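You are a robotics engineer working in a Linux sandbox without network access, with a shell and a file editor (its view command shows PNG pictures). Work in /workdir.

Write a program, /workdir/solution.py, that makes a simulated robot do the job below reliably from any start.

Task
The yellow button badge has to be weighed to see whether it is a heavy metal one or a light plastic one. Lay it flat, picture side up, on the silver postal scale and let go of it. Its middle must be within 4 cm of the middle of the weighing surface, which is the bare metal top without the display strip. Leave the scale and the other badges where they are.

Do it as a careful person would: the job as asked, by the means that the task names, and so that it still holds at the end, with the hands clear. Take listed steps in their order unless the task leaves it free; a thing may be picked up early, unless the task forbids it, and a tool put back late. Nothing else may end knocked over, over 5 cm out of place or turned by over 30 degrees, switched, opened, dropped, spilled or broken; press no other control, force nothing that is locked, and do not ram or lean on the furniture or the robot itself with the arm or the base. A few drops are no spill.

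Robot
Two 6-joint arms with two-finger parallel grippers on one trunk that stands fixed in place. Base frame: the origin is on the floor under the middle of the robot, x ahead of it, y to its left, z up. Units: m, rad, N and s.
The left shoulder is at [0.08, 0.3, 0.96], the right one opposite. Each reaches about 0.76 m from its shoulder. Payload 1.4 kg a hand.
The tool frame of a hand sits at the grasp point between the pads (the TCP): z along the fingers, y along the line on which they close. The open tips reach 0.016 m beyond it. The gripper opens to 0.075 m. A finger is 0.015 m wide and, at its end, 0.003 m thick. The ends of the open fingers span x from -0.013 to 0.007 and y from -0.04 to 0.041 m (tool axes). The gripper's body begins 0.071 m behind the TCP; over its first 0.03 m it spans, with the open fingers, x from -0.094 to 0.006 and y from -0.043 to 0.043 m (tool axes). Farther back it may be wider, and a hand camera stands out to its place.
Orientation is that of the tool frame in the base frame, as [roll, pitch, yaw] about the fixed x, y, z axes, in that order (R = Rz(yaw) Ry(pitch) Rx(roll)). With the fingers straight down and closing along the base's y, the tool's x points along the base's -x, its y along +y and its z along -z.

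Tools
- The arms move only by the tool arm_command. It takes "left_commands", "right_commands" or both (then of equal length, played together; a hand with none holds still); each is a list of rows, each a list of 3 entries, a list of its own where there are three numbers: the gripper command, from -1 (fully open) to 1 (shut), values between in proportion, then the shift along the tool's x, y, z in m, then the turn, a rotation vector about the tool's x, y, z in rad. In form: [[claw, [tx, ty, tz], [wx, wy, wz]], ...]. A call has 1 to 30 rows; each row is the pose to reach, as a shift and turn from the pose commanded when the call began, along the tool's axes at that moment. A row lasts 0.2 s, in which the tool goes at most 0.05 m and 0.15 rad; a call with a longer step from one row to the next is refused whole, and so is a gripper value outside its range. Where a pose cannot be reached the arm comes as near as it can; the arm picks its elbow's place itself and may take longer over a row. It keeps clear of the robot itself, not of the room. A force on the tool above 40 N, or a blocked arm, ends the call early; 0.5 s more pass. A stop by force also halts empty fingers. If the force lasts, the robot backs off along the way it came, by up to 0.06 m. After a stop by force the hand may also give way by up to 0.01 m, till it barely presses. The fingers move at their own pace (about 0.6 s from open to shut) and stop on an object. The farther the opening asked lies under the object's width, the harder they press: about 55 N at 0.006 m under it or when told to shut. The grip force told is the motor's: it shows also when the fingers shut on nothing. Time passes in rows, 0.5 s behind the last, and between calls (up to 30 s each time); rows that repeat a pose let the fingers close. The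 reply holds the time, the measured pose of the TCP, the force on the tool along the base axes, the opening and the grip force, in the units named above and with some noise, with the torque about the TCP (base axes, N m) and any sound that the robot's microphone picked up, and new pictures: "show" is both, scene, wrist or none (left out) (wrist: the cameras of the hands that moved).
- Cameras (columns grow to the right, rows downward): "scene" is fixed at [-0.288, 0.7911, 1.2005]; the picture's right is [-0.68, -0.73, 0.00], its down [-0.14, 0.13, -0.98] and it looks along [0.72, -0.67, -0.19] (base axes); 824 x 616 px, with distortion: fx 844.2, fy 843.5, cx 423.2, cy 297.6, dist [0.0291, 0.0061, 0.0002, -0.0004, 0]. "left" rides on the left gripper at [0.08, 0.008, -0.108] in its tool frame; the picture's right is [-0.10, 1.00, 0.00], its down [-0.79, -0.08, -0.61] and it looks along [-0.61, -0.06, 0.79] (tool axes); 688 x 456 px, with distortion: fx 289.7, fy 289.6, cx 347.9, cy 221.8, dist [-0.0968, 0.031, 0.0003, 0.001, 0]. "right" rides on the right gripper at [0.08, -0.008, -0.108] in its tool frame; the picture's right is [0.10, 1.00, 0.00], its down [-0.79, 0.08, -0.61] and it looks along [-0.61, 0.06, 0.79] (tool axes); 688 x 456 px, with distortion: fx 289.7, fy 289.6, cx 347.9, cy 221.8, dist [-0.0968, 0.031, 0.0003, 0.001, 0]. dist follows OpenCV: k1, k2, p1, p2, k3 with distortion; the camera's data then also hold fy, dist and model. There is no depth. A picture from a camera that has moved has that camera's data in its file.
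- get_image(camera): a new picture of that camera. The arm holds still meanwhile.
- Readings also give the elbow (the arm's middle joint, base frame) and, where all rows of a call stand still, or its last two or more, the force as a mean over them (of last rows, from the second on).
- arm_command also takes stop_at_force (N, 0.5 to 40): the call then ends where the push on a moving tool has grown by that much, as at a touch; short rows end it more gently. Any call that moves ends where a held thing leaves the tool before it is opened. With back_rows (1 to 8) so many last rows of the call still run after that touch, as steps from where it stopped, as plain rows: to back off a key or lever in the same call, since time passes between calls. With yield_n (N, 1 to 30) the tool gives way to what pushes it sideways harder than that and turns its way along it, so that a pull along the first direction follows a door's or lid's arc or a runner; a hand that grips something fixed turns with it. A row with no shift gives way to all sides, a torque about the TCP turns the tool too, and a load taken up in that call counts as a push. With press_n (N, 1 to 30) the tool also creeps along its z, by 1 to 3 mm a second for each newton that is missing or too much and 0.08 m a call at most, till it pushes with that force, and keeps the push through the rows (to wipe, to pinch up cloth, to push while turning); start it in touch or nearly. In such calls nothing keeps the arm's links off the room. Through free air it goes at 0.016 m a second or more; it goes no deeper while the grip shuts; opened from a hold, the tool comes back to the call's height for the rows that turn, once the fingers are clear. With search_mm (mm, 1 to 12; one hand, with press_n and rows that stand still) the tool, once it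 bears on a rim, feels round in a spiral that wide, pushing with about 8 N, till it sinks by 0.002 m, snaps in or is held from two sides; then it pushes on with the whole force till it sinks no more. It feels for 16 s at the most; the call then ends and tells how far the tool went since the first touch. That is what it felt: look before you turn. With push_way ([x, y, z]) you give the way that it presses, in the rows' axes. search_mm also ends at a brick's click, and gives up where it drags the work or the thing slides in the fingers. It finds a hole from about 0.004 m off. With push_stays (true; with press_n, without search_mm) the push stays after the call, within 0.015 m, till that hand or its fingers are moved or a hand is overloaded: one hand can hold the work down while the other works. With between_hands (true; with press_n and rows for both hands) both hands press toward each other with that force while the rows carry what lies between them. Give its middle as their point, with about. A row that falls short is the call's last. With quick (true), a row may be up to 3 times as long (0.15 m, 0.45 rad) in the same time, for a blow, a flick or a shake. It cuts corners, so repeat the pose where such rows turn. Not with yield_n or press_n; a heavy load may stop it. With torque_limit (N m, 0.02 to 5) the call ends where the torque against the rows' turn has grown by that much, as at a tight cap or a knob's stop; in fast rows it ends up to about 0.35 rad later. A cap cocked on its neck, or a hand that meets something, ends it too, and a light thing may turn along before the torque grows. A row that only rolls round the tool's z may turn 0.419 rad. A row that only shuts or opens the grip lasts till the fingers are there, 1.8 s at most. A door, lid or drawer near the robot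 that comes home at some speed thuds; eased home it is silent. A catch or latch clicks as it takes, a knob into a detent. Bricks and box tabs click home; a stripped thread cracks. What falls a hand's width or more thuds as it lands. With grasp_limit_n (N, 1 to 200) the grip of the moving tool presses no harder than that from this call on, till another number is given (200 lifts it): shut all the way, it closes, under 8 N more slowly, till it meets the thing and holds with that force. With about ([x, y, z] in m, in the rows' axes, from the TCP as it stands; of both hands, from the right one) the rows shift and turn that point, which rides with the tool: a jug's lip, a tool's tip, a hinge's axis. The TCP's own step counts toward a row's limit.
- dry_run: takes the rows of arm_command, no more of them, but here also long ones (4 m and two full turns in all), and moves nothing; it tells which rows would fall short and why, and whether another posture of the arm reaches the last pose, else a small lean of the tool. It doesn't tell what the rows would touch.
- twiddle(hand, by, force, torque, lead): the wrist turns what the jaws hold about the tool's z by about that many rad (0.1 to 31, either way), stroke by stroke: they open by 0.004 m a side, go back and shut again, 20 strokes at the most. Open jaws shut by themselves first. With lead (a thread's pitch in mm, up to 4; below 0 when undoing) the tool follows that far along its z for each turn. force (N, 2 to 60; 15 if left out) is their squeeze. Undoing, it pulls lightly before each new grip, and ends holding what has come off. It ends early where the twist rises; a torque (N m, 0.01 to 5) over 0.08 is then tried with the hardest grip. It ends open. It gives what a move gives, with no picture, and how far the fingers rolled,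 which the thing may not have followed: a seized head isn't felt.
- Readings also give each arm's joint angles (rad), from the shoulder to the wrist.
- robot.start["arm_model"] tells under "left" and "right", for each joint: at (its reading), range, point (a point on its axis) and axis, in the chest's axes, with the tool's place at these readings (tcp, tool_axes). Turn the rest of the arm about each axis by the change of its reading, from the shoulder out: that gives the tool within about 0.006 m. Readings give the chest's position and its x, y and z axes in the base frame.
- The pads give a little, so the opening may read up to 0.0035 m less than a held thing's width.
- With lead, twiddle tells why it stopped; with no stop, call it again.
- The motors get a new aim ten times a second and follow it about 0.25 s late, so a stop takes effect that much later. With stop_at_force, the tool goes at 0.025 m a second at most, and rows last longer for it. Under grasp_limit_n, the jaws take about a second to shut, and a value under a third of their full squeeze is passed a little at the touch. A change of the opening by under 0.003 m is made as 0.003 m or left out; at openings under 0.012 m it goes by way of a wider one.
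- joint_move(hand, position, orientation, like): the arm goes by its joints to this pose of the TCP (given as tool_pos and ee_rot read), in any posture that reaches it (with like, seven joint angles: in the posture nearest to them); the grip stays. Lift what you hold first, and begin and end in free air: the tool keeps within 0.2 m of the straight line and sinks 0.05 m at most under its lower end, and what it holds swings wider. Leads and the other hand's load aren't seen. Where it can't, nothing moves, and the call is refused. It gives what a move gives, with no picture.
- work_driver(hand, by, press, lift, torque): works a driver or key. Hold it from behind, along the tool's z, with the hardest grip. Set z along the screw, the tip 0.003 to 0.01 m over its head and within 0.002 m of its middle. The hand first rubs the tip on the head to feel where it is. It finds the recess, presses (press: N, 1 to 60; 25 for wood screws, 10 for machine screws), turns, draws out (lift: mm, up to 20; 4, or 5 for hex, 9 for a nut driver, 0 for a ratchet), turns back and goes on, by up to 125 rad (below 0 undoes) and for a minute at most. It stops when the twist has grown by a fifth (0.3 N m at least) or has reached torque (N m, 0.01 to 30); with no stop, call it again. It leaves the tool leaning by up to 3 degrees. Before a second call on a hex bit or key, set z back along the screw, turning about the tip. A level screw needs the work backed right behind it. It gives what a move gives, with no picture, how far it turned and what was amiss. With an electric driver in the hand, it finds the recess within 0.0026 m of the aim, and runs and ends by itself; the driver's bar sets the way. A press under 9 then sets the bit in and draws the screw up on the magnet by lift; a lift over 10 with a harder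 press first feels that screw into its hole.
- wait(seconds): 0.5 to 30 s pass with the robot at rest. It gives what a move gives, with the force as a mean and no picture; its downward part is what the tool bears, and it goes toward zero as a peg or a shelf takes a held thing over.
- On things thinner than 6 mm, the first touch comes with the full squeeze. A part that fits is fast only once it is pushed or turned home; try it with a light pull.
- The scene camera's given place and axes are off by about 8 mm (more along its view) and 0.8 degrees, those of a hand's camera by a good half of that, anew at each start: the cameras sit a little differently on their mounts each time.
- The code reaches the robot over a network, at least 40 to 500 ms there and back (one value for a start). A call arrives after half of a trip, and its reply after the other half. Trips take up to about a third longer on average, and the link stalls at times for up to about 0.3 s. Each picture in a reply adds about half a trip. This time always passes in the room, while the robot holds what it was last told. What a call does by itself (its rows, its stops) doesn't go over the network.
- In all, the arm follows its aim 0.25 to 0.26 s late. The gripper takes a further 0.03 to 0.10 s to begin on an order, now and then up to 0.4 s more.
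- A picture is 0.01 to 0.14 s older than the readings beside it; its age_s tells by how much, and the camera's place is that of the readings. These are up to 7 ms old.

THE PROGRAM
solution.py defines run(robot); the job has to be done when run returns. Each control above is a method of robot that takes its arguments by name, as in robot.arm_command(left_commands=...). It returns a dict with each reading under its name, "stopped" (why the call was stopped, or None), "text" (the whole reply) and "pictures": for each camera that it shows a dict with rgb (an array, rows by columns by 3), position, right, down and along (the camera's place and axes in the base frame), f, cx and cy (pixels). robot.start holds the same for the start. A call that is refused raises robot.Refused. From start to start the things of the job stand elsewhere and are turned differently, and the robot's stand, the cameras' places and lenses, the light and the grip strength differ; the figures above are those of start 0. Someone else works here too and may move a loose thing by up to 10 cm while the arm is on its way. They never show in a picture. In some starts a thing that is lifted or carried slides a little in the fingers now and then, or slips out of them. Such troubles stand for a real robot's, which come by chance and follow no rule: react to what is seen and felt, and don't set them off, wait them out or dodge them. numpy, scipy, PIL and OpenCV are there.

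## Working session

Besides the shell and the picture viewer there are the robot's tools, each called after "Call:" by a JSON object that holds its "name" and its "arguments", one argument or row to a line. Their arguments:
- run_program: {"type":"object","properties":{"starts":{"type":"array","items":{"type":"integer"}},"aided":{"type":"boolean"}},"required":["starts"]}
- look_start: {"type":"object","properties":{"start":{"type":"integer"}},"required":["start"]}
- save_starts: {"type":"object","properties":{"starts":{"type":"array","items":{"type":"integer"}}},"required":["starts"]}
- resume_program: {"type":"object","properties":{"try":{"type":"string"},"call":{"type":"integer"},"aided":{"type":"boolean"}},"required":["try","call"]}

Start 0 reads:
time: 0.0
left_tool_pos: [0.398, 0.3009, 0.8851]
left_ee_rot: [-3.135, 0.005, 3.14]
left_force: [-0.9, 0.4, -0.8]
left_wrist_torque: [0.01, 0.01, -0.03]
left_grip_width: 0.075
left_gripper_force: 0.1
left_joint angles: [-0.005, 0.466, 0.0, 1.627, 1.044, 1.564, -0.005]
left_elbow: [0.1991, 0.3009, 1.1962]
right_tool_pos: [0.3974, -0.302, 0.8843]
right_ee_rot: [-3.14, 0.002, -3.141]
right_force: [0.2, 0.2, -0.3]
right_wrist_torque: [-0.01, -0.02, 0.01]
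right_grip_width: 0.075
right_gripper_force: 0.1
right_joint angles: [-0.005, 0.468, 0.0, 1.628, 1.044, 1.573, -0.003]
right_elbow: [0.199, -0.3012, 1.1961]
chest position: [0.0001, 0.0001, 0.96]
chest axes: [[1.0, 0.0, 0.0], [0.0, 1.0, 0.0], [0.0, 0.0, 1.0]]
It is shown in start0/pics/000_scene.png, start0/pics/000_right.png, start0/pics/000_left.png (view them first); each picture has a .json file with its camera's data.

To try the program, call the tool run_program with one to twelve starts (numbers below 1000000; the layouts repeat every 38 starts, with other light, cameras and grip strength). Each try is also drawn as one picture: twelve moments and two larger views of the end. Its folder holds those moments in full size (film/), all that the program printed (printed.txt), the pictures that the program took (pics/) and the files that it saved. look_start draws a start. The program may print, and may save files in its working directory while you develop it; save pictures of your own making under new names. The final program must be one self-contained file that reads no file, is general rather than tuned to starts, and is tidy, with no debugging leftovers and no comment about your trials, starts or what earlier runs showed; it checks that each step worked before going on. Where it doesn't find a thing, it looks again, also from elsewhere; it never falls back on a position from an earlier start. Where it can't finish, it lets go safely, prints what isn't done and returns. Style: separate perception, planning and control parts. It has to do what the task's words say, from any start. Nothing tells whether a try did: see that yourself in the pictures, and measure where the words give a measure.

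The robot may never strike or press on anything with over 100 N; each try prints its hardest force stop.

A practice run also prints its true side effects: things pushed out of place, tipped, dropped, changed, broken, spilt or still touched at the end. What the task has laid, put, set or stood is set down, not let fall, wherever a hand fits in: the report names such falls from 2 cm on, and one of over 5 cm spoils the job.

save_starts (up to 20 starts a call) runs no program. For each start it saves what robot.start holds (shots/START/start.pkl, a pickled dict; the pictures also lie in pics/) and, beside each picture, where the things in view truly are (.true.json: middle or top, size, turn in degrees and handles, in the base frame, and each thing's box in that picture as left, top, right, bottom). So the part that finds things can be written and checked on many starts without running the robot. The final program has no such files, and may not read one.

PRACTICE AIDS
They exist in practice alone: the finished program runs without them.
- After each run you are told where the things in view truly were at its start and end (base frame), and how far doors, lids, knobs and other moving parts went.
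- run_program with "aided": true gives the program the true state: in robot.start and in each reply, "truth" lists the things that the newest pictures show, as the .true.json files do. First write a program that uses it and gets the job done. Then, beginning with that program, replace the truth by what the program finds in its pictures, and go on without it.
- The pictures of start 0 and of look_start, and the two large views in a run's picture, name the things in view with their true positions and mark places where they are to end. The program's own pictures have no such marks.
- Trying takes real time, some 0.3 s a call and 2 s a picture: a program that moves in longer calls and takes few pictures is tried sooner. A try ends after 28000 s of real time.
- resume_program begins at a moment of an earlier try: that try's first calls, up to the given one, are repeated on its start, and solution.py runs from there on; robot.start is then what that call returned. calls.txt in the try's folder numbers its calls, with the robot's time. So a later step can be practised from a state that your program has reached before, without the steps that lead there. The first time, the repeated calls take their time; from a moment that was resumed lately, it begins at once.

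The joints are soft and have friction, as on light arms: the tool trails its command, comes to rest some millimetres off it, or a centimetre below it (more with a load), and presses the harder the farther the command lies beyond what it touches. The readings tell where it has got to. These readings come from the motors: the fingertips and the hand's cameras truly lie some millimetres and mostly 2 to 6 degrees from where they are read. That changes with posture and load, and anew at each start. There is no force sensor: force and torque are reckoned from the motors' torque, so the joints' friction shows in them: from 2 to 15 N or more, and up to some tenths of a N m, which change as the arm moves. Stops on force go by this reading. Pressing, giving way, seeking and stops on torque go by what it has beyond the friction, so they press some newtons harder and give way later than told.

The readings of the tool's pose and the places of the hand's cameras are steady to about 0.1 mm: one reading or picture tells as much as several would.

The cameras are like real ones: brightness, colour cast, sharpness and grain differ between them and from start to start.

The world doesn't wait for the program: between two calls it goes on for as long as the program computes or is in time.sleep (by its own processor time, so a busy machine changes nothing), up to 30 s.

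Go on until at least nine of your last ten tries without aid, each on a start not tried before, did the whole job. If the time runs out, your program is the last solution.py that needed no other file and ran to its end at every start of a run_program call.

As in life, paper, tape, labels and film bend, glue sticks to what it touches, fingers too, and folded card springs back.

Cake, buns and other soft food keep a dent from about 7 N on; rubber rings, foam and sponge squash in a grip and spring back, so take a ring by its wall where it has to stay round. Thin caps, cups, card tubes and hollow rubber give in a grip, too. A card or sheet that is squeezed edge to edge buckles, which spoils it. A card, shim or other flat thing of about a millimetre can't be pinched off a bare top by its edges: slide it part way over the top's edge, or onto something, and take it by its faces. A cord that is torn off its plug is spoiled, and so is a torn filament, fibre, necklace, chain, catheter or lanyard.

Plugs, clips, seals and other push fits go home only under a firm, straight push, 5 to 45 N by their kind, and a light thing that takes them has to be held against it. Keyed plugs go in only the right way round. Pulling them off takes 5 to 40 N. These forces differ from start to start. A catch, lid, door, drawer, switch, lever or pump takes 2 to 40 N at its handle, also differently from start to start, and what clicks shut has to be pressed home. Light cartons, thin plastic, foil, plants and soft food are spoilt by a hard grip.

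```bash
cd /workdir; ls -laR . | head -50; cat start0/pics/*.json; nproc; free -g; python3 -c "import cv2,scipy,numpy;print(cv2.__version__,scipy.__version__,numpy.__version__)"
```

```text
.:
total 16
drwxr-xr-x  4 agent agent 4096 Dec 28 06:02 .
drwxr-xr-x 22 root  root  4096 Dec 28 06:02 ..
drwxr-xr-x  2 agent agent 4096 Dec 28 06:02 pics
drwxr-xr-x  3 agent agent 4096 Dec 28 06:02 start0

./pics:
total 8
drwxr-xr-x 2 agent agent 4096 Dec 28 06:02 .
drwxr-xr-x 4 agent agent 4096 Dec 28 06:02 ..

./start0:
total 12
drwxr-xr-x 3 agent agent 4096 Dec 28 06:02 .
drwxr-xr-x 4 agent agent 4096 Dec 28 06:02 ..
drwxr-xr-x 2 agent agent 4096 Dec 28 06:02 pics

./start0/pics:
total 1360
drwxr-xr-x 2 agent agent   4096 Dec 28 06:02 .
drwxr-xr-x 3 agent agent   4096 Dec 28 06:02 ..
-rw-r--r-- 1 agent agent    274 Jan  1  1970 000_left.json
-rw-r--r-- 1 agent agent 388867 Jan  1  1970 000_left.png
-rw-r--r-- 1 agent agent    274 Jan  1  1970 000_right.json
-rw-r--r-- 1 agent agent 367294 Jan  1  1970 000_right.png
-rw-r--r-- 1 agent agent    276 Jan  1  1970 000_scene.json
-rw-r--r-- 1 agent agent 612714 Jan  1  1970 000_scene.png
{"position": [0.318, 0.3099, 0.9918], "right": [0.0975, 0.9952, -0.004], "down": [0.7841, -0.0743, 0.6161], "along": [0.6129, -0.0632, -0.7877], "f": 289.7, "cx": 347.9, "cy": 221.8, "fy": 289.6, "dist": [-0.0968, 0.031, 0.0003, 0.001, 0], "model": "radial", "age_s": 0.034}{"position": [0.3159, -0.3102, 0.992], "right": [-0.0985, 0.9952, 0.0005], "down": [0.7861, 0.0774, 0.6132], "along": [0.6103, 0.0607, -0.7899], "f": 289.7, "cx": 347.9, "cy": 221.8, "fy": 289.6, "dist": [-0.0968, 0.031, 0.0003, 0.001, 0], "model": "radial", "age_s": 0.046}{"position": [-0.288, 0.7911, 1.2005], "right": [-0.6787, -0.7345, 0.0], "down": [-0.1375, 0.127, -0.9823], "along":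 [0.7215, -0.6667, -0.1872], "f": 844.2, "cx": 423.2, "cy": 297.6, "fy": 843.5, "dist": [0.0291, 0.0061, 0.0002, -0.0004, 0], "model": "radial", "age_s": 0.075}2
               total        used        free      shared  buff/cache   available
Mem:               3           0           3           0           0           3
Swap:              0           0           0
4.12.0 1.16.1 2.3.5
```

View /workdir/start0/pics/000_scene.png

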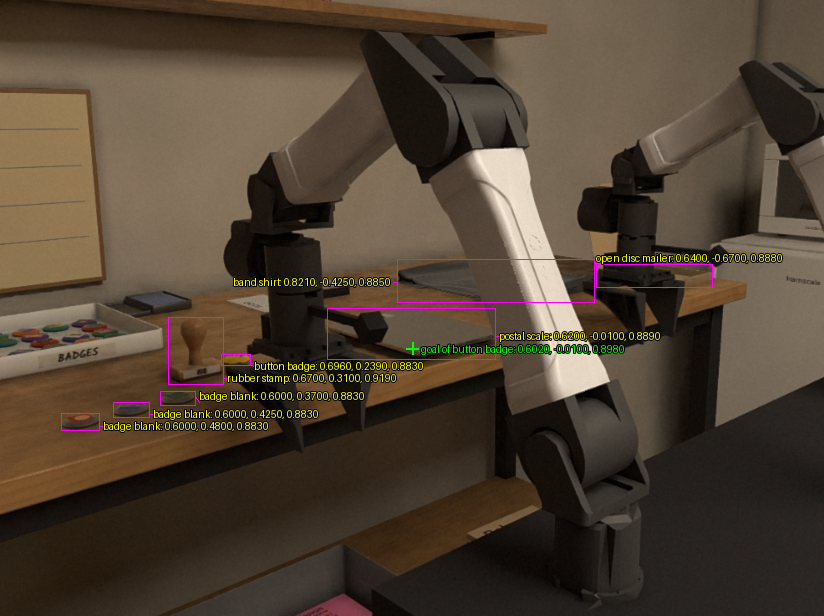

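View /workdir/start0/pics/000_right.png

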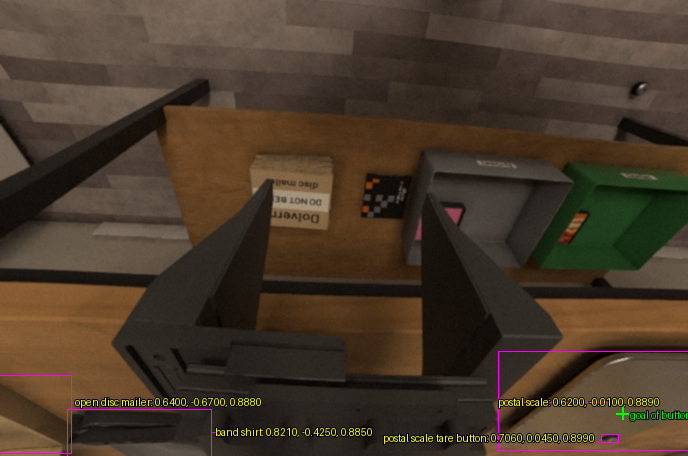

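View /workdir/start0/pics/000_left.png

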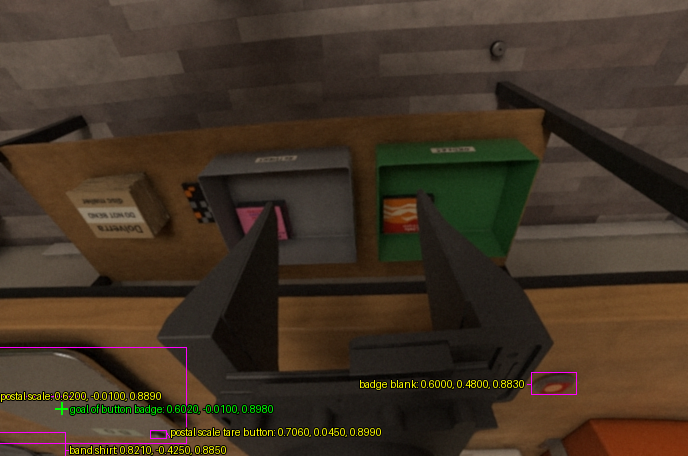

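Call:
{"name": "save_starts", "arguments": {
  "starts": [0,1,2,3,4,5,6,7,8,9,10,11,12,13,14,15,16,17,18,19]
}}

```text
shots/0: start.pkl, pics/000_scene.true.json, pics/000_right.true.json, pics/000_left.true.json
shots/1: start.pkl, pics/000_scene.true.json, pics/000_right.true.json, pics/000_left.true.json
shots/2: start.pkl, pics/000_scene.true.json, pics/000_right.true.json, pics/000_left.true.json
shots/3: start.pkl, pics/000_scene.true.json, pics/000_right.true.json, pics/000_left.true.json
shots/4: start.pkl, pics/000_scene.true.json, pics/000_right.true.json, pics/000_left.true.json
shots/5: start.pkl, pics/000_scene.true.json, pics/000_right.true.json, pics/000_left.true.json
shots/6: start.pkl, pics/000_scene.true.json, pics/000_right.true.json, pics/000_left.true.json
shots/7: start.pkl, pics/000_scene.true.json, pics/000_right.true.json, pics/000_left.true.json
shots/8: start.pkl, pics/000_scene.true.json, pics/000_right.true.json, pics/000_left.true.json
shots/9: start.pkl, pics/000_scene.true.json, pics/000_right.true.json, pics/000_left.true.json
shots/10: start.pkl, pics/000_scene.true.json, pics/000_right.true.json, pics/000_left.true.json
shots/11: start.pkl, pics/000_scene.true.json, pics/000_right.true.json, pics/000_left.true.json
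shots/12: start.pkl, pics/000_scene.true.json, pics/000_right.true.json, pics/000_left.true.json
shots/13: start.pkl, pics/000_scene.true.json, pics/000_right.true.json, pics/000_left.true.json
shots/14: start.pkl, pics/000_scene.true.json, pics/000_right.true.json, pics/000_left.true.json
shots/15: start.pkl, pics/000_scene.true.json, pics/000_right.true.json, pics/000_left.true.json
shots/16: start.pkl, pics/000_scene.true.json, pics/000_right.true.json, pics/000_left.true.json
shots/17: start.pkl, pics/000_scene.true.json, pics/000_right.true.json, pics/000_left.true.json
shots/18: start.pkl, pics/000_scene.true.json, pics/000_right.true.json, pics/000_left.true.json
shots/19: start.pkl, pics/000_scene.true.json, pics/000_right.true.json, pics/000_left.true.json
```

```bash
cd /workdir; ls shots/0 shots/0/pics; cat shots/0/pics/000_scene.true.json; echo; python3 -c "
import pickle
d=pickle.load(open('shots/0/start.pkl','rb'))
for k,v in d.items():
    if k=='pictures':
        for c,p in v.items(): print(c,{a:(b if a!='rgb' else b.shape) for a,b in p.items()})
    else: print(k,':',v)
"
```

```text
shots/0:
pics
start.pkl

shots/0/pics:
000_left.json
000_left.png
000_left.true.json
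000_right.json
000_right.png
000_right.true.json
000_scene.json
000_scene.png
000_scene.true.json
{"time_s": 0.0, "things": [{"name": "button badge", "centre": [0.696, 0.239, 0.883], "size": [0.038, 0.038, 0.006], "yaw": 49.0, "tilt": 0, "foot_top_z": [0.88, 0.886], "box": [221, 354, 250, 365]}, {"name": "postal scale pan", "top": [0.602, -0.01, 0.898], "size": [0.146, 0.14], "yaw": 90.0}, {"name": "badge blank", "centre": [0.6, 0.37, 0.883], "size": [0.038, 0.038, 0.006], "yaw": 100.0, "tilt": 0, "foot_top_z": [0.88, 0.886], "box": [160, 391, 195, 405]}, {"name": "badge blank", "centre": [0.6, 0.425, 0.883], "size": [0.038, 0.038, 0.006], "yaw": 50.0, "tilt": 0, "foot_top_z": [0.88, 0.886], "box": [113, 402, 149, 417]}, {"name": "badge blank", "centre": [0.6, 0.48, 0.883], "size": [0.038, 0.038, 0.006], "yaw": 0.0, "tilt": 0, "foot_top_z": [0.88, 0.886], "box": [61, 413, 99, 430]}, {"name": "rubber stamp", "centre": [0.67, 0.31, 0.919], "size": [0.062, 0.032, 0.078], "yaw": -90.0, "tilt": 0, "foot_top_z": [0.88, 0.958], "handles": [[0.67, 0.31, 0.941]], "box": [168, 317, 223, 384]}, {"name": "postal scale", "centre": [0.62, -0.01, 0.889], "size": [0.17, 0.22, 0.018], "yaw": 90.0, "tilt": 0, "foot_top_z": [0.88, 0.898], "box": [327, 308, 495, 359]}, {"name": "postal scale tare button", "centre": [0.706, 0.045, 0.899], "handles": [[0.706, 0.045, 0.901]], "moves": "slides", "axis": [0.0, 0.0, -1.0], "now": -0.0, "shut_open": [0.0, 0.002]}, {"name": "band shirt", "centre": [0.821, -0.425, 0.885], "corners": [[0.977, -0.287, 0.895], [0.662, -0.287, 0.896], [0.667, -0.56, 0.885], [0.974, -0.565, 0.89]], "top_z": 0.905, "own_corners": [[0.703, -0.285, 0.882], [0.932, -0.284, 0.882], [0.773, -0.371, 0.883], [0.868, -0.371, 0.885]], "lies_open": 0.33, "box": [397, 259, 594, 302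]}, {"name": "open disc mailer", "centre": [0.64, -0.67, 0.888], "size": [0.16, 0.16, 0.016], "yaw": -90.0, "tilt": 0, "foot_top_z": [0.88, 0.896], "box": [596, 264, 712, 287]}]}
stopped : None
text : time: 0.0
left_tool_pos: [0.398, 0.3009, 0.8851]
left_ee_rot: [-3.135, 0.005, 3.14]
left_force: [-0.9, 0.4, -0.8]
left_wrist_torque: [0.01, 0.01, -0.03]
left_grip_width: 0.075
left_gripper_force: 0.1
left_joint angles: [-0.005, 0.466, 0.0, 1.627, 1.044, 1.564, -0.005]
left_elbow: [0.1991, 0.3009, 1.1962]
right_tool_pos: [0.3974, -0.302, 0.8843]
right_ee_rot: [-3.14, 0.002, -3.141]
right_force: [0.2, 0.2, -0.3]
right_wrist_torque: [-0.01, -0.02, 0.01]
right_grip_width: 0.075
right_gripper_force: 0.1
right_joint angles: [-0.005, 0.468, 0.0, 1.628, 1.044, 1.573, -0.003]
right_elbow: [0.199, -0.3012, 1.1961]
chest position: [0.0001, 0.0001, 0.96]
chest axes: [[1.0, 0.0, 0.0], [0.0, 1.0, 0.0], [0.0, 0.0, 1.0]]
time : 0.0
left_tool_pos : [0.398, 0.3009, 0.8851]
left_ee_rot : [-3.135, 0.005, 3.14]
left_force : [-0.9, 0.4, -0.8]
left_wrist_torque : [0.01, 0.01, -0.03]
left_grip_width : 0.075
left_gripper_force : 0.1
left_joint angles : [-0.005, 0.466, 0.0, 1.627, 1.044, 1.564, -0.005]
left_elbow : [0.1991, 0.3009, 1.1962]
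right_tool_pos : [0.3974, -0.302, 0.8843]
right_ee_rot : [-3.14, 0.002, -3.141]
right_force : [0.2, 0.2, -0.3]
right_wrist_torque : [-0.01, -0.02, 0.01]
right_grip_width : 0.075
right_gripper_force : 0.1
right_joint angles : [-0.005, 0.468, 0.0, 1.628, 1.044, 1.573, -0.003]
right_elbow : [0.199, -0.3012, 1.1961]
chest position : [0.0001, 0.0001, 0.96]
chest axes : [[1.0, 0.0, 0.0], [0.0, 1.0, 0.0], [0.0, 0.0, 1.0]]
scene {'position': array([-0.288 ,  0.7911,  1.2005]), 'right': array([-0.6787, -0.7345,  0.    ]), 'down': array([-0.1375,  0.127 , -0.9823]), 'along': array([ 0.7215, -0.6667, -0.1872]), 'f': 844.2, 'cx': 423.2, 'cy': 297.6, 'fy': 843.5, 'dist': array([ 0.0291,  0.0061,  0.0002, -0.0004,  0.    ]), 'model': 'radial', 'age_s': 0.075, 'rgb': (616, 824, 3)}
right {'position': array([ 0.3159, -0.3102,  0.992 ]), 'right': array([-9.850e-02,  9.952e-01,  5.000e-04]), 'down': array([0.7861, 0.0774, 0.6132]), 'along': array([ 0.6103,  0.0607, -0.7899]), 'f': 289.7, 'cx': 347.9, 'cy': 221.8, 'fy': 289.6, 'dist': array([-0.0968,  0.031 ,  0.0003,  0.001 ,  0.    ]), 'model': 'radial', 'age_s': 0.046, 'rgb': (456, 688, 3)}
left {'position': array([0.318 , 0.3099, 0.9918]), 'right': array([ 0.0975,  0.9952, -0.004 ]), 'down': array([ 0.7841, -0.0743,  0.6161]), 'along': array([ 0.6129, -0.0632, -0.7877]), 'f': 289.7, 'cx': 347.9, 'cy': 221.8, 'fy': 289.6, 'dist': array([-0.0968,  0.031 ,  0.0003,  0.001 ,  0.    ]), 'model': 'radial', 'age_s': 0.034, 'rgb': (456, 688, 3)}
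arm_model : {'left': {'at': [-0.00471, 0.466, 0.0, 1.627, 1.04388, 1.56399, -0.00576], 'range': [[-2.58309, 3.01942], [-1.53589, 2.05949], [0.0, 0.0], [0.03491, 3.05433], [-1.53589, 1.53589], [0.03491, 3.10669], [-2.05949, 2.05949]], 'point': [[0.06, 0.3, -0.0409], [0.08, 0.3001, 0.0], [0.08, 0.3001, 0.0], [0.1986, 0.3006, 0.2359], [0.4409, 0.3017, 0.1656], [0.4807, 0.302, 0.0918], [0.4414, 0.3015, 0.0563]], 'axis': [[0.0, 0.0, -1.0], [-0.0047, 1.0, 0.0], [0.0, 0.0, 0.0], [-0.0047, 1.0, 0.0], [-0.0047, 1.0, 0.0], [1.0, 0.0047, 0.0047], [-0.0047, 0.0068, 1.0]], 'slides': [False, False, False, False, False, False, False], 'tcp': [0.398, 0.3007, -0.0749], 'tool_axes': [[-1.0, 0.0011, -0.0047], [0.0011, 1.0, -0.0068], [0.0047, -0.0068, -1.0]]}, 'right': {'at': [-0.00454, 0.4681, 0.0, 1.62804, 1.04423, 1.57254, -0.00419], 'range': [[-2.58309, 3.01942], [-1.53589, 2.05949], [0.0, 0.0], [0.03491, 3.05433], [-1.53589, 1.53589], [0.03491, 3.10669], [-2.05949, 2.05949]], 'point': [[0.06, -0.3, -0.0409], [0.08, -0.3001, 0.0], [0.08, -0.3001, 0.0], [0.1991, -0.3006, 0.2356], [0.4412, -0.3017, 0.1646], [0.4808, -0.3019, 0.0907], [0.4413, -0.3018, 0.0553]], 'axis': [[0.0, 0.0, 1.0], [0.0045, 1.0, 0.0], [0.0, 0.0, 0.0], [0.0045, 1.0, 0.0], [0.0045, 1.0, 0.0], [-1.0, 0.0045, -0.0012], [0.0012, -0.0018, -1.0]], 'slides': [False, False, False, False, False, False, False], 'tcp': [0.3975, -0.302, -0.0757], 'tool_axes': [[-1.0, 0.0002, -0.0012], [0.0002, 1.0, -0.0018], [0.0012, -0.0018, -1.0]]}}
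```

Call:
{"name": "save_starts", "arguments": {
  "starts": [20,21,22,23,24,25,26,27]
}}

```text
shots/20: start.pkl, pics/000_scene.true.json, pics/000_right.true.json, pics/000_left.true.json
shots/21: start.pkl, pics/000_scene.true.json, pics/000_right.true.json, pics/000_left.true.json
shots/22: start.pkl, pics/000_scene.true.json, pics/000_right.true.json, pics/000_left.true.json
shots/23: start.pkl, pics/000_scene.true.json, pics/000_right.true.json, pics/000_left.true.json
shots/24: start.pkl, pics/000_scene.true.json, pics/000_right.true.json, pics/000_left.true.json
shots/25: start.pkl, pics/000_scene.true.json, pics/000_right.true.json, pics/000_left.true.json
shots/26: start.pkl, pics/000_scene.true.json, pics/000_right.true.json, pics/000_left.true.json
shots/27: start.pkl, pics/000_scene.true.json, pics/000_right.true.json, pics/000_left.true.json
```

```bash
cd /workdir; cat > summ.py <<'E'
import pickle,json,sys,glob,os
import numpy as np
for s in sorted(int(x) for x in os.listdir('shots')):
    d=pickle.load(open(f'shots/{s}/start.pkl','rb'))
    T={}
    th=[]
    for c in ['scene','left','right']:
        for t in json.load(open(f'shots/{s}/pics/000_{c}.true.json'))['things']:
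            k=(t['name'],tuple(t.get('centre',t.get('top'))))
            if k not in T: T[k]=t; T[k]['cams']=''
            T[k]['cams']+=c[0]
    print('== start',s,'L',d['left_tool_pos'],'R',d['right_tool_pos'],'chest',d['chest position'],d['chest axes'][0],'cam',d['scene']['position'])
    for k,t in T.items():
        print('    ',k,t.get('size'),t.get('yaw'),t.get('tilt'),t['cams'], t.get('box') if 's' in t['cams'] else '')
E
python3 summ.py | head -230
```

```text
Traceback (most recent call last):
  File "/workdir/summ.py", line 12, in <module>
    print('== start',s,'L',d['left_tool_pos'],'R',d['right_tool_pos'],'chest',d['chest position'],d['chest axes'][0],'cam',d['scene']['position'])
                                                                                                                           ~^^^^^^^^^
KeyError: 'scene'
```

```bash
cd /workdir; python3 -c "
import pickle
d=pickle.load(open('shots/0/start.pkl','rb')); print(list(d.keys()))"; sed -i "s/d\['scene'\]/d['pictures']['scene']/" summ.py; python3 summ.py | head -230
```

```text
['stopped', 'text', 'time', 'left_tool_pos', 'left_ee_rot', 'left_force', 'left_wrist_torque', 'left_grip_width', 'left_gripper_force', 'left_joint angles', 'left_elbow', 'right_tool_pos', 'right_ee_rot', 'right_force', 'right_wrist_torque', 'right_grip_width', 'right_gripper_force', 'right_joint angles', 'right_elbow', 'chest position', 'chest axes', 'pictures', 'arm_model']
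== start 0 L [0.398, 0.3009, 0.8851] R [0.3974, -0.302, 0.8843] chest [0.0001, 0.0001, 0.96] [1.0, 0.0, 0.0] cam [-0.288   0.7911  1.2005]
     ('button badge', (0.696, 0.239, 0.883)) [0.038, 0.038, 0.006] 49.0 0 slr [221, 354, 250, 365]
     ('postal scale pan', (0.602, -0.01, 0.898)) [0.146, 0.14] 90.0 None slr None
     ('badge blank', (0.6, 0.37, 0.883)) [0.038, 0.038, 0.006] 100.0 0 slr [160, 391, 195, 405]
     ('badge blank', (0.6, 0.425, 0.883)) [0.038, 0.038, 0.006] 50.0 0 slr [113, 402, 149, 417]
     ('badge blank', (0.6, 0.48, 0.883)) [0.038, 0.038, 0.006] 0.0 0 slr [61, 413, 99, 430]
     ('rubber stamp', (0.67, 0.31, 0.919)) [0.062, 0.032, 0.078] -90.0 0 slr [168, 317, 223, 384]
     ('postal scale', (0.62, -0.01, 0.889)) [0.17, 0.22, 0.018] 90.0 0 slr [327, 308, 495, 359]
     ('postal scale tare button', (0.706, 0.045, 0.899)) None None None slr None
     ('band shirt', (0.821, -0.425, 0.885)) None None None slr [397, 259, 594, 302]
     ('open disc mailer', (0.64, -0.67, 0.888)) [0.16, 0.16, 0.016] -90.0 0 slr [596, 264, 712, 287]
== start 1 L [0.3966, 0.3001, 0.8847] R [0.397, -0.3003, 0.8841] chest [0.0, 0.0001, 0.9601] [1.0, 0.0, 0.0] cam [0.8224 0.6015 1.3472]
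     ('button badge', (0.497, 0.185, 0.883)) [0.038, 0.038, 0.006] -44.0 0 slr [425, 498, 472, 532]
     ('postal scale pan', (0.552, -0.119, 0.898)) [0.146, 0.14] 90.0 None slr None
     ('rubber stamp', (0.62, 0.201, 0.919)) [0.062, 0.032, 0.078] -90.0 0 slr [288, 511, 367, 619]
     ('postal scale', (0.57, -0.119, 0.889)) [0.17, 0.22, 0.018] 90.0 0 slr [76, 313, 337, 452]
     ('postal scale tare button', (0.656, -0.064, 0.899)) None None None slr [132, 419, 153, 432]
     ('band shirt', (0.771, -0.475, 0.885)) None None None slr [-10, 231, 98, 350]
== start 2 L [0.3977, 0.3004, 0.8856] R [0.3938, -0.3026, 0.8847] chest [-0.0001, -0.0, 0.9602] [1.0, 0.0, 0.0] cam [ 0.1902 -0.7224  1.1829]
     ('button badge', (0.552, 0.22, 0.883)) [0.038, 0.038, 0.006] -55.0 0 slr [455, 264, 485, 276]
     ('postal scale pan', (0.552, 0.067, 0.898)) [0.146, 0.14] 90.0 None slr None
     ('badge blank', (0.55, 0.37, 0.883)) [0.038, 0.038, 0.006] 100.0 0 slr [418, 235, 445, 245]
     ('badge blank', (0.55, 0.425, 0.883)) [0.038, 0.038, 0.006] 50.0 0 slr [407, 226, 433, 236]
     ('badge blank', (0.55, 0.48, 0.883)) [0.038, 0.038, 0.006] 0.0 0 slr None
     ('rubber stamp', (0.62, 0.387, 0.919)) [0.062, 0.032, 0.078] -90.0 0 slr [457, 183, 491, 241]
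     ('postal scale', (0.57, 0.067, 0.889)) [0.17, 0.22, 0.018] 90.0 0 slr [419, 269, 659, 336]
     ('postal scale tare button', (0.656, 0.122, 0.899)) None None None slr None
     ('band shirt', (0.771, -0.425, 0.885)) None None None slr [792, 435, 857, 503]
     ('open disc mailer', (0.59, -0.67, 0.888)) [0.16, 0.16, 0.016] -90.0 0 slr None
== start 3 L [0.3983, 0.2978, 0.886] R [0.3981, -0.3025, 0.8845] chest [-0.0001, 0.0001, 0.9599] [1.0, 0.0, 0.0] cam [0.8583 0.6547 1.2607]
     ('button badge', (0.642, 0.068, 0.883)) [0.038, 0.038, 0.006] 127.0 0 slr [294, 485, 340, 514]
     ('postal scale pan', (0.552, -0.167, 0.898)) [0.146, 0.14] 90.0 None slr None
     ('postal scale', (0.57, -0.167, 0.889)) [0.17, 0.22, 0.018] 90.0 0 slr [180, 328, 417, 421]
     ('badge blank', (0.55, 0.48, 0.883)) [0.038, 0.038, 0.006] 0.0 0 slr None
     ('rubber stamp', (0.62, 0.153, 0.919)) [0.062, 0.032, 0.078] -90.0 0 slr [352, 454, 422, 573]
     ('postal scale tare button', (0.656, -0.112, 0.899)) None None None slr [225, 396, 244, 406]
     ('band shirt', (0.771, -0.425, 0.885)) None None None slr [-10, 275, 230, 402]
     ('open disc mailer', (0.59, -0.67, 0.888)) [0.16, 0.16, 0.016] -90.0 0 slr [110, 243, 237, 289]
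== start 4 L [0.3967, 0.3002, 0.8844] R [0.394, -0.3035, 0.8843] chest [-0.0, 0.0, 0.9601] [1.0, 0.0, 0.0] cam [ 0.6942 -0.747   1.3385]
     ('button badge', (0.678, -0.012, 0.883)) [0.038, 0.038, 0.006] 104.0 0 slr [554, 388, 592, 412]
     ('postal scale pan', (0.646, -0.15, 0.898)) [0.146, 0.14] 90.0 None slr None
     ('badge blank', (0.55, 0.32, 0.883)) [0.038, 0.038, 0.006] 100.0 0 slr [483, 254, 511, 267]
     ('badge blank', (0.55, 0.375, 0.883)) [0.038, 0.038, 0.006] 50.0 0 slr [490, 239, 516, 252]
     ('badge blank', (0.55, 0.43, 0.883)) [0.038, 0.038, 0.006] 0.0 0 slr [496, 226, 521, 238]
     ('postal scale', (0.664, -0.15, 0.889)) [0.17, 0.22, 0.018] 90.0 0 slr [399, 400, 683, 561]
     ('rubber stamp', (0.714, 0.17, 0.919)) [0.062, 0.032, 0.078] -90.0 0 slr [601, 263, 636, 337]
     ('band shirt', (0.771, -0.475, 0.885)) None None None slr None
     ('postal scale tare button', (0.75, -0.095, 0.899)) None None None slr [639, 438, 661, 451]
== start 5 L [0.2538, 0.597, 0.8819] R [0.3972, -0.3013, 0.8845] chest [0.0001, 0.0001, 0.9601] [1.0, 0.0, 0.0] cam [0.7009 1.0166 1.2671]
     ('button badge', (0.511, 0.281, 0.883)) [0.038, 0.038, 0.006] -117.0 0 slr [372, 456, 410, 477]
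     ('postal scale pan', (0.552, 0.034, 0.898)) [0.146, 0.14] 90.0 None slr None
     ('badge blank', (0.55, 0.48, 0.883)) [0.038, 0.038, 0.006] 0.0 0 slr [385, 573, 435, 607]
     ('badge blank', (0.55, 0.425, 0.883)) [0.038, 0.038, 0.006] 50.0 0 slr [367, 536, 414, 565]
     ('badge blank', (0.55, 0.37, 0.883)) [0.038, 0.038, 0.006] 100.0 0 slr [352, 504, 396, 530]
     ('postal scale', (0.57, 0.034, 0.889)) [0.17, 0.22, 0.018] 90.0 0 slr [196, 345, 393, 415]
     ('band shirt', (0.771, -0.425, 0.885)) None None None slr [9, 265, 235, 339]
     ('open disc mailer', (0.59, -0.67, 0.888)) [0.16, 0.16, 0.016] -90.0 0 slr [185, 246, 274, 274]
     ('rubber stamp', (0.62, 0.354, 0.919)) [0.062, 0.032, 0.078] -90.0 0 slr [269, 440, 314, 543]
== start 6 L [0.3977, 0.3007, 0.8843] R [0.3953, -0.2993, 0.8842] chest [0.0001, 0.0, 0.9599] [1.0, 0.0, 0.0] cam [ 0.7726 -0.7694  1.2724]
     ('button badge', (0.644, 0.178, 0.883)) [0.038, 0.038, 0.006] 167.0 0 slr [474, 345, 506, 360]
     ('postal scale pan', (0.707, -0.1, 0.898)) [0.146, 0.14] 90.0 None slr None
     ('badge blank', (0.55, 0.37, 0.883)) [0.038, 0.038, 0.006] 100.0 0 slr [433, 292, 459, 303]
     ('badge blank', (0.55, 0.425, 0.883)) [0.038, 0.038, 0.006] 50.0 0 slr [441, 280, 466, 291]
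     ('badge blank', (0.55, 0.48, 0.883)) [0.038, 0.038, 0.006] 0.0 0 slr [448, 270, 472, 280]
     ('postal scale', (0.725, -0.1, 0.889)) [0.17, 0.22, 0.018] 90.0 0 slr [391, 409, 664, 539]
     ('rubber stamp', (0.775, 0.22, 0.919)) [0.062, 0.032, 0.078] -90.0 0 slr [587, 293, 619, 363]
     ('band shirt', (0.771, -0.425, 0.885)) None None None slr [313, 569, 513, 619]
     ('open disc mailer', (0.59, -0.67, 0.888)) [0.16, 0.16, 0.016] -90.0 0 slr None
== start 7 L [0.2145, 0.618, 0.8828] R [0.3975, -0.2987, 0.8842] chest [0.0001, -0.0001, 0.96] [1.0, 0.0, 0.0] cam [0.5333 1.0887 1.2605]
     ('button badge', (0.558, 0.37, 0.883)) [0.038, 0.038, 0.006] -172.0 0 slr [312, 470, 353, 493]
     ('postal scale pan', (0.552, 0.126, 0.898)) [0.146, 0.14] 90.0 None slr None
     ('badge blank', (0.55, 0.53, 0.883)) [0.038, 0.038, 0.006] 0.0 0 slr [314, 570, 365, 604]
     ('badge blank', (0.55, 0.475, 0.883)) [0.038, 0.038, 0.006] 50.0 0 slr [316, 529, 363, 560]
     ('open disc mailer', (0.59, -0.62, 0.888)) [0.16, 0.16, 0.016] -90.0 0 slr [282, 231, 366, 257]
     ('band shirt', (0.771, -0.375, 0.885)) None None None slr [100, 248, 312, 308]
     ('badge blank', (0.55, 0.42, 0.883)) [0.038, 0.038, 0.006] 100.0 0 slr [319, 497, 362, 523]
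     ('rubber stamp', (0.62, 0.446, 0.919)) [0.062, 0.032, 0.078] -90.0 0 slr [232, 447, 276, 552]
     ('open disc mailer flap', (0.692, -0.62, 0.978)) None None None slr [256, 156, 288, 249]
== start 8 L [0.3978, 0.2977, 0.8856] R [0.3972, -0.2998, 0.8846] chest [0.0001, 0.0001, 0.96] [1.0, 0.0, 0.0] cam [ 0.7737 -0.6805  1.3589]
     ('button badge', (0.582, 0.076, 0.883)) [0.038, 0.038, 0.006] -39.0 0 slr [484, 389, 520, 410]
     ('postal scale pan', (0.626, -0.05, 0.898)) [0.146, 0.14] 90.0 None slr None
     ('badge blank', (0.55, 0.42, 0.883)) [0.038, 0.038, 0.006] 100.0 0 slr [533, 270, 560, 283]
     ('badge blank', (0.55, 0.475, 0.883)) [0.038, 0.038, 0.006] 50.0 0 slr [542, 257, 568, 269]
     ('badge blank', (0.55, 0.53, 0.883)) [0.038, 0.038, 0.006] 0.0 0 slr [551, 244, 576, 256]
     ('rubber stamp', (0.694, 0.27, 0.919)) [0.062, 0.032, 0.078] -90.0 0 slr [619, 281, 654, 352]
     ('postal scale', (0.644, -0.05, 0.889)) [0.17, 0.22, 0.018] 90.0 0 slr [389, 402, 665, 557]
     ('open disc mailer', (0.59, -0.62, 0.888)) [0.16, 0.16, 0.016] -90.0 0 slr None
     ('band shirt', (0.771, -0.375, 0.885)) None None None slr [411, 598, 482, 618]
     ('postal scale tare button', (0.73, 0.005, 0.899)) None None None slr [627, 444, 647, 458]
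     ('open disc mailer flap', (0.692, -0.62, 0.978)) None None None slr None
== start 9 L [0.3942, 0.2975, 0.8903] R [0.3978, -0.2998, 0.8842] chest [-0.0, -0.0001, 0.96] [1.0, 0.0, 0.0] cam [0.9347 0.5837 1.1765]
     ('button badge', (0.597, 0.058, 0.883)) [0.038, 0.038, 0.006] 25.0 0 slr [222, 479, 273, 506]
     ('postal scale pan', (0.509, -0.15, 0.898)) [0.146, 0.14] 90.0 None slr None
     ('badge blank', (0.55, 0.32, 0.883)) [0.038, 0.038, 0.006] 100.0 0 slr [532, 584, 596, 619]
     ('postal scale', (0.527, -0.15, 0.889)) [0.17, 0.22, 0.018] 90.0 0 slr [48, 353, 322, 448]
     ('rubber stamp', (0.577, 0.17, 0.919)) [0.062, 0.032, 0.078] -90.0 0 slr [319, 431, 407, 557]
     ('postal scale tare button', (0.613, -0.095, 0.899)) None None None slr [122, 422, 143, 432]
     ('band shirt', (0.771, -0.475, 0.885)) None None None slr [-10, 353, 29, 397]
== start 10 L [0.3974, 0.3028, 0.8853] R [0.3978, -0.3027, 0.8846] chest [0.0001, -0.0001, 0.9601] [1.0, 0.0, 0.0] cam [ 0.9166 -0.5668  1.3248]
     ('button badge', (0.535, 0.22, 0.883)) [0.038, 0.038, 0.006] -178.0 0 slr [620, 360, 654, 380]
     ('postal scale pan', (0.552, -0.005, 0.898)) [0.146, 0.14] 90.0 None slr None
     ('badge blank', (0.55, 0.37, 0.883)) [0.038, 0.038, 0.006] 100.0 0 slr [693, 323, 725, 340]
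     ('badge blank', (0.55, 0.425, 0.883)) [0.038, 0.038, 0.006] 50.0 0 slr [713, 311, 741, 326]
     ('rubber stamp', (0.62, 0.315, 0.919)) [0.062, 0.032, 0.078] -90.0 0 slr [723, 305, 772, 380]
     ('badge blank', (0.55, 0.48, 0.883)) [0.038, 0.038, 0.006] 0.0 0 slr [731, 298, 761, 312]
     ('postal scale', (0.57, -0.005, 0.889)) [0.17, 0.22, 0.018] 90.0 0 slr [406, 384, 699, 555]
     ('postal scale tare button', (0.656, 0.05, 0.899)) None None None slr [655, 458, 677, 472]
     ('band shirt', (0.771, -0.425, 0.885)) None None None slr None
     ('open disc mailer', (0.59, -0.67, 0.888)) [0.16, 0.16, 0.016] -90.0 0 slr None
== start 11 L [0.3974, 0.2992, 0.8858] R [0.3986, -0.3027, 0.8845] chest [-0.0001, -0.0001, 0.9599] [1.0, 0.0, 0.0] cam [ 0.8544 -0.5675  1.3522]
     ('button badge', (0.524, 0.077, 0.883)) [0.038, 0.038, 0.006] 171.0 0 slr [574, 387, 612, 411]
     ('postal scale pan', (0.51, -0.15, 0.898)) [0.146, 0.14] 90.0 None slr None
     ('badge blank', (0.55, 0.32, 0.883)) [0.038, 0.038, 0.006] 100.0 0 slr [701, 310, 735, 328]
     ('badge blank', (0.55, 0.375, 0.883)) [0.038, 0.038, 0.006] 50.0 0 slr [720, 294, 752, 311]
     ('badge blank', (0.55, 0.43, 0.883)) [0.038, 0.038, 0.006] 0.0 0 slr [737, 279, 769, 296]
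     ('postal scale', (0.528, -0.15, 0.889)) [0.17, 0.22, 0.018] 90.0 0 slr [311, 414, 621, 619]
     ('rubber stamp', (0.578, 0.17, 0.919)) [0.062, 0.032, 0.078] -90.0 0 slr [659, 315, 711, 397]
     ('postal scale tare button', (0.614, -0.095, 0.899)) None None None slr [573, 505, 596, 523]
     ('band shirt', (0.771, -0.475, 0.885)) None None None slr None
== start 12 L [0.3972, 0.2997, 0.8861] R [0.3997, -0.3007, 0.8849] chest [0.0, 0.0, 0.96] [1.0, 0.0, 0.0] cam [ 0.7579 -0.7195  1.165 ]
     ('button badge', (0.609, 0.23, 0.883)) [0.038, 0.038, 0.006] 136.0 0 slr [501, 403, 534, 417]
     ('postal scale pan', (0.552, 0.003, 0.898)) [0.146, 0.14] 90.0 None slr None
     ('badge blank', (0.55, 0.37, 0.883)) [0.038, 0.038, 0.006] 100.0 0 slr [478, 372, 506, 382]
     ('badge blank', (0.55, 0.425, 0.883)) [0.038, 0.038, 0.006] 50.0 0 slr [486, 362, 513, 372]
     ('rubber stamp', (0.62, 0.323, 0.919)) [0.062, 0.032, 0.078] -90.0 0 slr [524, 332, 554, 399]
     ('badge blank', (0.55, 0.48, 0.883)) [0.038, 0.038, 0.006] 0.0 0 slr [494, 355, 520, 364]
     ('postal scale', (0.57, 0.003, 0.889)) [0.17, 0.22, 0.018] 90.0 0 slr [291, 422, 563, 515]
     ('postal scale tare button', (0.656, 0.058, 0.899)) None None None slr [527, 442, 546, 451]
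     ('band shirt', (0.771, -0.425, 0.885)) None None None slr None
     ('open disc mailer', (0.59, -0.67, 0.888)) [0.16, 0.16, 0.016] -90.0 0 slr None
== start 13 L [0.3969, 0.298, 0.8857] R [0.394, -0.3028, 0.8841] chest [-0.0, 0.0, 0.96] [1.0, 0.0, 0.0] cam [ 0.9115 -0.6256  1.2063]
     ('button badge', (0.596, 0.216, 0.883)) [0.038, 0.038, 0.006] -7.0 0 slr [642, 363, 678, 380]
     ('postal scale pan', (0.552, 0.023, 0.898)) [0.146, 0.14] 90.0 None slr None
     ('badge blank', (0.55, 0.37, 0.883)) [0.038, 0.038, 0.006] 100.0 0 slr [657, 323, 689, 336]
     ('badge blank', (0.55, 0.425, 0.883)) [0.038, 0.038, 0.006] 50.0 0 slr [674, 313, 704, 325]
     ('rubber stamp', (0.62, 0.343, 0.919)) [0.062, 0.032, 0.078] -90.0 0 slr [701, 284, 744, 357]
     ('badge blank', (0.55, 0.48, 0.883)) [0.038, 0.038, 0.006] 0.0 0 slr [689, 304, 717, 315]
     ('postal scale', (0.57, 0.023, 0.889)) [0.17, 0.22, 0.018] 90.0 0 slr [407, 361, 696, 480]
     ('postal scale tare button', (0.656, 0.078, 0.899)) None None None slr [654, 407, 675, 417]
     ('band shirt', (0.771, -0.425, 0.885)) None None None slr [304, 581, 417, 619]
     ('open disc mailer', (0.59, -0.67, 0.888)) [0.16, 0.16, 0.016] -90.0 0 slr None
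== start 14 L [0.3947, 0.2995, 0.8899] R [0.3996, -0.2994, 0.8844] chest [-0.0, 0.0001, 0.9599] [1.0, 0.0, 0.0] cam [ 0.8579 -0.6329  1.1506]
     ('button badge', (0.522, 0.206, 0.883)) [0.038, 0.038, 0.006] -30.0 0 slr [532, 406, 567, 421]
     ('postal scale pan', (0.511, -0.1, 0.898)) [0.146, 0.14] 90.0 None slr None
     ('badge blank', (0.55, 0.37, 0.883)) [0.038, 0.038, 0.006] 100.0 0 slr [614, 378, 638, 390]
     ('badge blank', (0.55, 0.425, 0.883)) [0.038, 0.038, 0.006] 50.0 0 slr [621, 369, 651, 380]
     ('rubber stamp', (0.579, 0.22, 0.919)) [0.062, 0.032, 0.078] -90.0 0 slr [582, 350, 628, 430]
     ('postal scale', (0.529, -0.1, 0.889)) [0.17, 0.22, 0.018] 90.0 0 slr [235, 443, 573, 578]
     ('badge blank', (0.55, 0.48, 0.883)) [0.038, 0.038, 0.006] 0.0 0 slr [634, 360, 663, 371]
     ('postal scale tare button', (0.615, -0.045, 0.899)) None None None slr [526, 487, 549, 498]
     ('band shirt', (0.771, -0.425, 0.885)) None None None slr None
== start 15 L [0.3967, 0.3005, 0.8857] R [0.3977, -0.2998, 0.8842] chest [0.0, 0.0001, 0.96] [1.0, 0.0, 0.0] cam [1.0045 0.6094 1.1904]
     ('button badge', (0.551, 0.063, 0.883)) [0.038, 0.038, 0.006] -165.0 0 slr [357, 452, 400, 473]
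     ('postal scale pan', (0.657, -0.1, 0.898)) [0.146, 0.14] 90.0 None slr None
     ('badge blank', (0.6, 0.48, 0.883)) [0.038, 0.038, 0.006] 0.0 0 slr None
     ('rubber stamp', (0.725, 0.22, 0.919)) [0.062, 0.032, 0.078] -90.0 0 slr [278, 500, 374, 619]
     ('postal scale', (0.675, -0.1, 0.889)) [0.17, 0.22, 0.018] 90.0 0 slr [12, 388, 307, 501]
     ('band shirt', (0.821, -0.425, 0.885)) None None None slr [-10, 333, 98, 424]
     ('open disc mailer', (0.64, -0.67, 0.888)) [0.16, 0.16, 0.016] -90.0 0 slr [-10, 305, 83, 344]
     ('postal scale tare button', (0.761, -0.045, 0.899)) None None None slr [82, 470, 106, 482]
== start 16 L [0.3959, 0.3003, 0.8927] R [0.4013, -0.3007, 0.8901] chest [-0.0, 0.0002, 0.9599] [1.0, 0.0, 0.0] cam [ 0.7702 -0.7073  1.1883]
     ('button badge', (0.616, 0.087, 0.883)) [0.038, 0.038, 0.006] 113.0 0 slr [512, 402, 550, 419]
     ('postal scale pan', (0.552, -0.129, 0.898)) [0.146, 0.14] 90.0 None slr None
     ('badge blank', (0.55, 0.37, 0.883)) [0.038, 0.038, 0.006] 100.0 0 slr [511, 328, 540, 338]
     ('badge blank', (0.55, 0.425, 0.883)) [0.038, 0.038, 0.006] 50.0 0 slr [521, 318, 543, 328]
     ('badge blank', (0.55, 0.48, 0.883)) [0.038, 0.038, 0.006] 0.0 0 slr [528, 309, 554, 319]
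     ('postal scale', (0.57, -0.129, 0.889)) [0.17, 0.22, 0.018] 90.0 0 slr [249, 425, 572, 557]
     ('rubber stamp', (0.62, 0.191, 0.919)) [0.062, 0.032, 0.078] -90.0 0 slr [536, 313, 571, 390]
     ('postal scale tare button', (0.656, -0.074, 0.899)) None None None slr [529, 457, 551, 468]
     ('band shirt', (0.771, -0.425, 0.885)) None None None slr [377, 593, 475, 618]
     ('open disc mailer', (0.59, -0.67, 0.888)) [0.16, 0.16, 0.016] -90.0 0 slr None
== start 17 L [0.2443, 0.604, 0.8832] R [0.394, -0.2978, 0.8843] chest [-0.0002, -0.0001, 0.9599] [1.0, 0.0, 0.0] cam [ 0.9099 -0.6455  1.214 ]
     ('button badge', (0.5, 0.269, 0.883)) [0.038, 0.038, 0.006] 55.0 0 slr [596, 333, 627, 345]
     ('postal scale pan', (0.552, 0.085, 0.898)) [0.146, 0.14] 90.0 None slr None
     ('badge blank', (0.55, 0.48, 0.883)) [0.038, 0.038, 0.006] 0.0 0 slr [699, 302, 727, 313]
     ('badge blank', (0.55, 0.425, 0.883)) [0.038, 0.038, 0.006] 50.0 0 slr [683, 311, 713, 323]
     ('badge blank', (0.55, 0.37, 0.883)) [0.038, 0.038, 0.006] 100.0 0 slr [667, 320, 698, 333]
     ('band shirt', (0.771, -0.425, 0.885)) None None None slr [312, 560, 517, 619]
     ('open disc mailer', (0.59, -0.67, 0.888)) [0.16, 0.16, 0.016] -90.0 0 slr None
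     ('postal scale', (0.57, 0.085, 0.889)) [0.17, 0.22, 0.018] 90.0 0 slr [466, 343, 726, 443]
     ('rubber stamp', (0.62, 0.405, 0.919)) [0.062, 0.032, 0.078] -90.0 0 slr [727, 273, 767, 339]
== start 18 L [0.3967, 0.3008, 0.8843] R [0.3982, -0.303, 0.8838] chest [-0.0001, -0.0, 0.9599] [1.0, 0.0, 0.0] cam [ 0.6689 -0.7349  1.2965]
     ('button badge', (0.581, 0.289, 0.883)) [0.038, 0.038, 0.006] -100.0 0 slr [519, 347, 548, 361]
     ('postal scale pan', (0.602, 0.011, 0.898)) [0.146, 0.14] 90.0 None slr None
     ('badge blank', (0.6, 0.37, 0.883)) [0.038, 0.038, 0.006] 100.0 0 slr [539, 327, 566, 339]
     ('badge blank', (0.6, 0.425, 0.883)) [0.038, 0.038, 0.006] 50.0 0 slr [542, 313, 569, 325]
     ('badge blank', (0.6, 0.48, 0.883)) [0.038, 0.038, 0.006] 0.0 0 slr [546, 302, 571, 313]
     ('rubber stamp', (0.67, 0.331, 0.919)) [0.062, 0.032, 0.078] -90.0 0 slr [592, 292, 619, 357]
     ('postal scale', (0.62, 0.011, 0.889)) [0.17, 0.22, 0.018] 90.0 0 slr [421, 404, 669, 511]
     ('postal scale tare button', (0.706, 0.066, 0.899)) None None None slr [628, 423, 647, 434]
     ('band shirt', (0.821, -0.425, 0.885)) None None None slr None
     ('open disc mailer', (0.64, -0.67, 0.888)) [0.16, 0.16, 0.016] -90.0 0 slr None
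== start 19 L [0.2319, 0.6103, 0.8873] R [0.3939, -0.3001, 0.8856] chest [-0.0001, 0.0, 0.9598] [1.0, 0.0, 0.0] cam [0.9663 0.9176 1.2584]
     ('button badge', (0.481, 0.309, 0.883)) [0.038, 0.038, 0.006] 80.0 0 slr [307, 442, 346, 463]
     ('postal scale pan', (0.552, 0.087, 0.898)) [0.146, 0.14] 90.0 None slr None
     ('badge blank', (0.55, 0.48, 0.883)) [0.038, 0.038, 0.006] 0.0 0 slr [374, 531, 421, 561]
     ('badge blank', (0.55, 0.425, 0.883)) [0.038, 0.038, 0.006] 50.0 0 slr [332, 508, 374, 535]
     ('band shirt', (0.771, -0.425, 0.885)) None None None slr None
     ('badge blank', (0.55, 0.37, 0.883)) [0.038, 0.038, 0.006] 100.0 0 slr [295, 486, 332, 507]
     ('open disc mailer', (0.59, -0.67, 0.888)) [0.16, 0.16, 0.016] -90.0 0 slr None
     ('postal scale', (0.57, 0.087, 0.889)) [0.17, 0.22, 0.018] 90.0 0 slr [0, 363, 254, 465]
     ('rubber stamp', (0.62, 0.407, 0.919)) [0.062, 0.032, 0.078] -90.0 0 slr None
== start 20 L [0.3995, 0.2997, 0.8854] R [0.3975, -0.3025, 0.8845] chest [0.0004, -0.0001, 0.96] [1.0, 0.0, 0.0] cam [0.6667 0.7274 1.3482]
     ('button badge', (0.588, 0.128, 0.883)) [0.038, 0.038, 0.006] -87.0 0 slr [334, 475, 377, 503]
     ('postal scale pan', (0.658, -0.1, 0.898)) [0.146, 0.14] 90.0 None slr None
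     ('badge blank', (0.6, 0.48, 0.883)) [0.038, 0.038, 0.006] 0.0 0 slr None
     ('rubber stamp', (0.726, 0.22, 0.919)) [0.062, 0.032, 0.078] -90.0 0 slr [161, 503, 213, 619]
     ('postal scale', (0.676, -0.1, 0.889)) [0.17, 0.22, 0.018] 90.0 0 slr [135, 321, 352, 416]
     ('open disc mailer', (0.64, -0.67, 0.888)) [0.16, 0.16, 0.016] -90.0 0 slr [205, 186, 307, 228]
     ('band shirt', (0.821, -0.425, 0.885)) None None None slr [-10, 219, 252, 330]
     ('postal scale tare button', (0.762, -0.045, 0.899)) None None None slr [151, 389, 169, 400]
== start 21 L [0.3975, 0.2993, 0.8853] R [0.3977, -0.3027, 0.8845] chest [0.0, -0.0002, 0.96] [1.0, 0.0, 0.0] cam [0.9216 0.6236 1.2339]
     ('button badge', (0.633, 0.199, 0.883)) [0.038, 0.038, 0.006] -49.0 0 slr [318, 506, 373, 542]
     ('postal scale pan', (0.552, 0.035, 0.898)) [0.146, 0.14] 90.0 None slr None
     ('badge blank', (0.55, 0.37, 0.883)) [0.038, 0.038, 0.006] 100.0 0 slr [588, 581, 652, 619]
     ('rubber stamp', (0.62, 0.355, 0.919)) [0.062, 0.032, 0.078] -90.0 0 slr [467, 525, 557, 619]
     ('badge blank', (0.55, 0.48, 0.883)) [0.038, 0.038, 0.006] 0.0 0 slr None
     ('postal scale', (0.57, 0.035, 0.889)) [0.17, 0.22, 0.018] 90.0 0 slr [142, 339, 446, 478]
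     ('postal scale tare button', (0.656, 0.09, 0.899)) None None None slr [226, 443, 251, 457]
     ('band shirt', (0.771, -0.425, 0.885)) None None None slr [-10, 243, 111, 345]
     ('open disc mailer', (0.59, -0.67, 0.888)) [0.16, 0.16, 0.016] -90.0 0 slr [-10, 210, 101, 256]
== start 22 L [0.399, 0.2979, 0.8851] R [0.397, -0.2997, 0.8843] chest [0.0, 0.0001, 0.96] [1.0, 0.0, 0.0] cam [ 0.6279 -0.7805  1.1897]
     ('button badge', (0.602, 0.153, 0.883)) [0.038, 0.038, 0.006] -172.0 0 slr [460, 367, 492, 381]
     ('postal scale pan', (0.638, -0.1, 0.898)) [0.146, 0.14] 90.0 None slr None
     ('badge blank', (0.6, 0.37, 0.883)) [0.038, 0.038, 0.006] 100.0 0 slr [466, 322, 493, 332]
     ('badge blank', (0.6, 0.425, 0.883)) [0.038, 0.038, 0.006] 50.0 0 slr [468, 313, 493, 322]
     ('badge blank', (0.6, 0.48, 0.883)) [0.038, 0.038, 0.006] 0.0 0 slr [469, 304, 494, 313]
     ('rubber stamp', (0.706, 0.22, 0.919)) [0.062, 0.032, 0.078] -90.0 0 slr [549, 299, 577, 368]
     ('postal scale', (0.656, -0.1, 0.889)) [0.17, 0.22, 0.018] 90.0 0 slr [394, 411, 677, 506]
     ('postal scale tare button', (0.742, -0.045, 0.899)) None None None slr [613, 422, 633, 432]Exception ignored on flushing sys.stdout:
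BrokenPipeError: [Errno 32] Broken pipe
```

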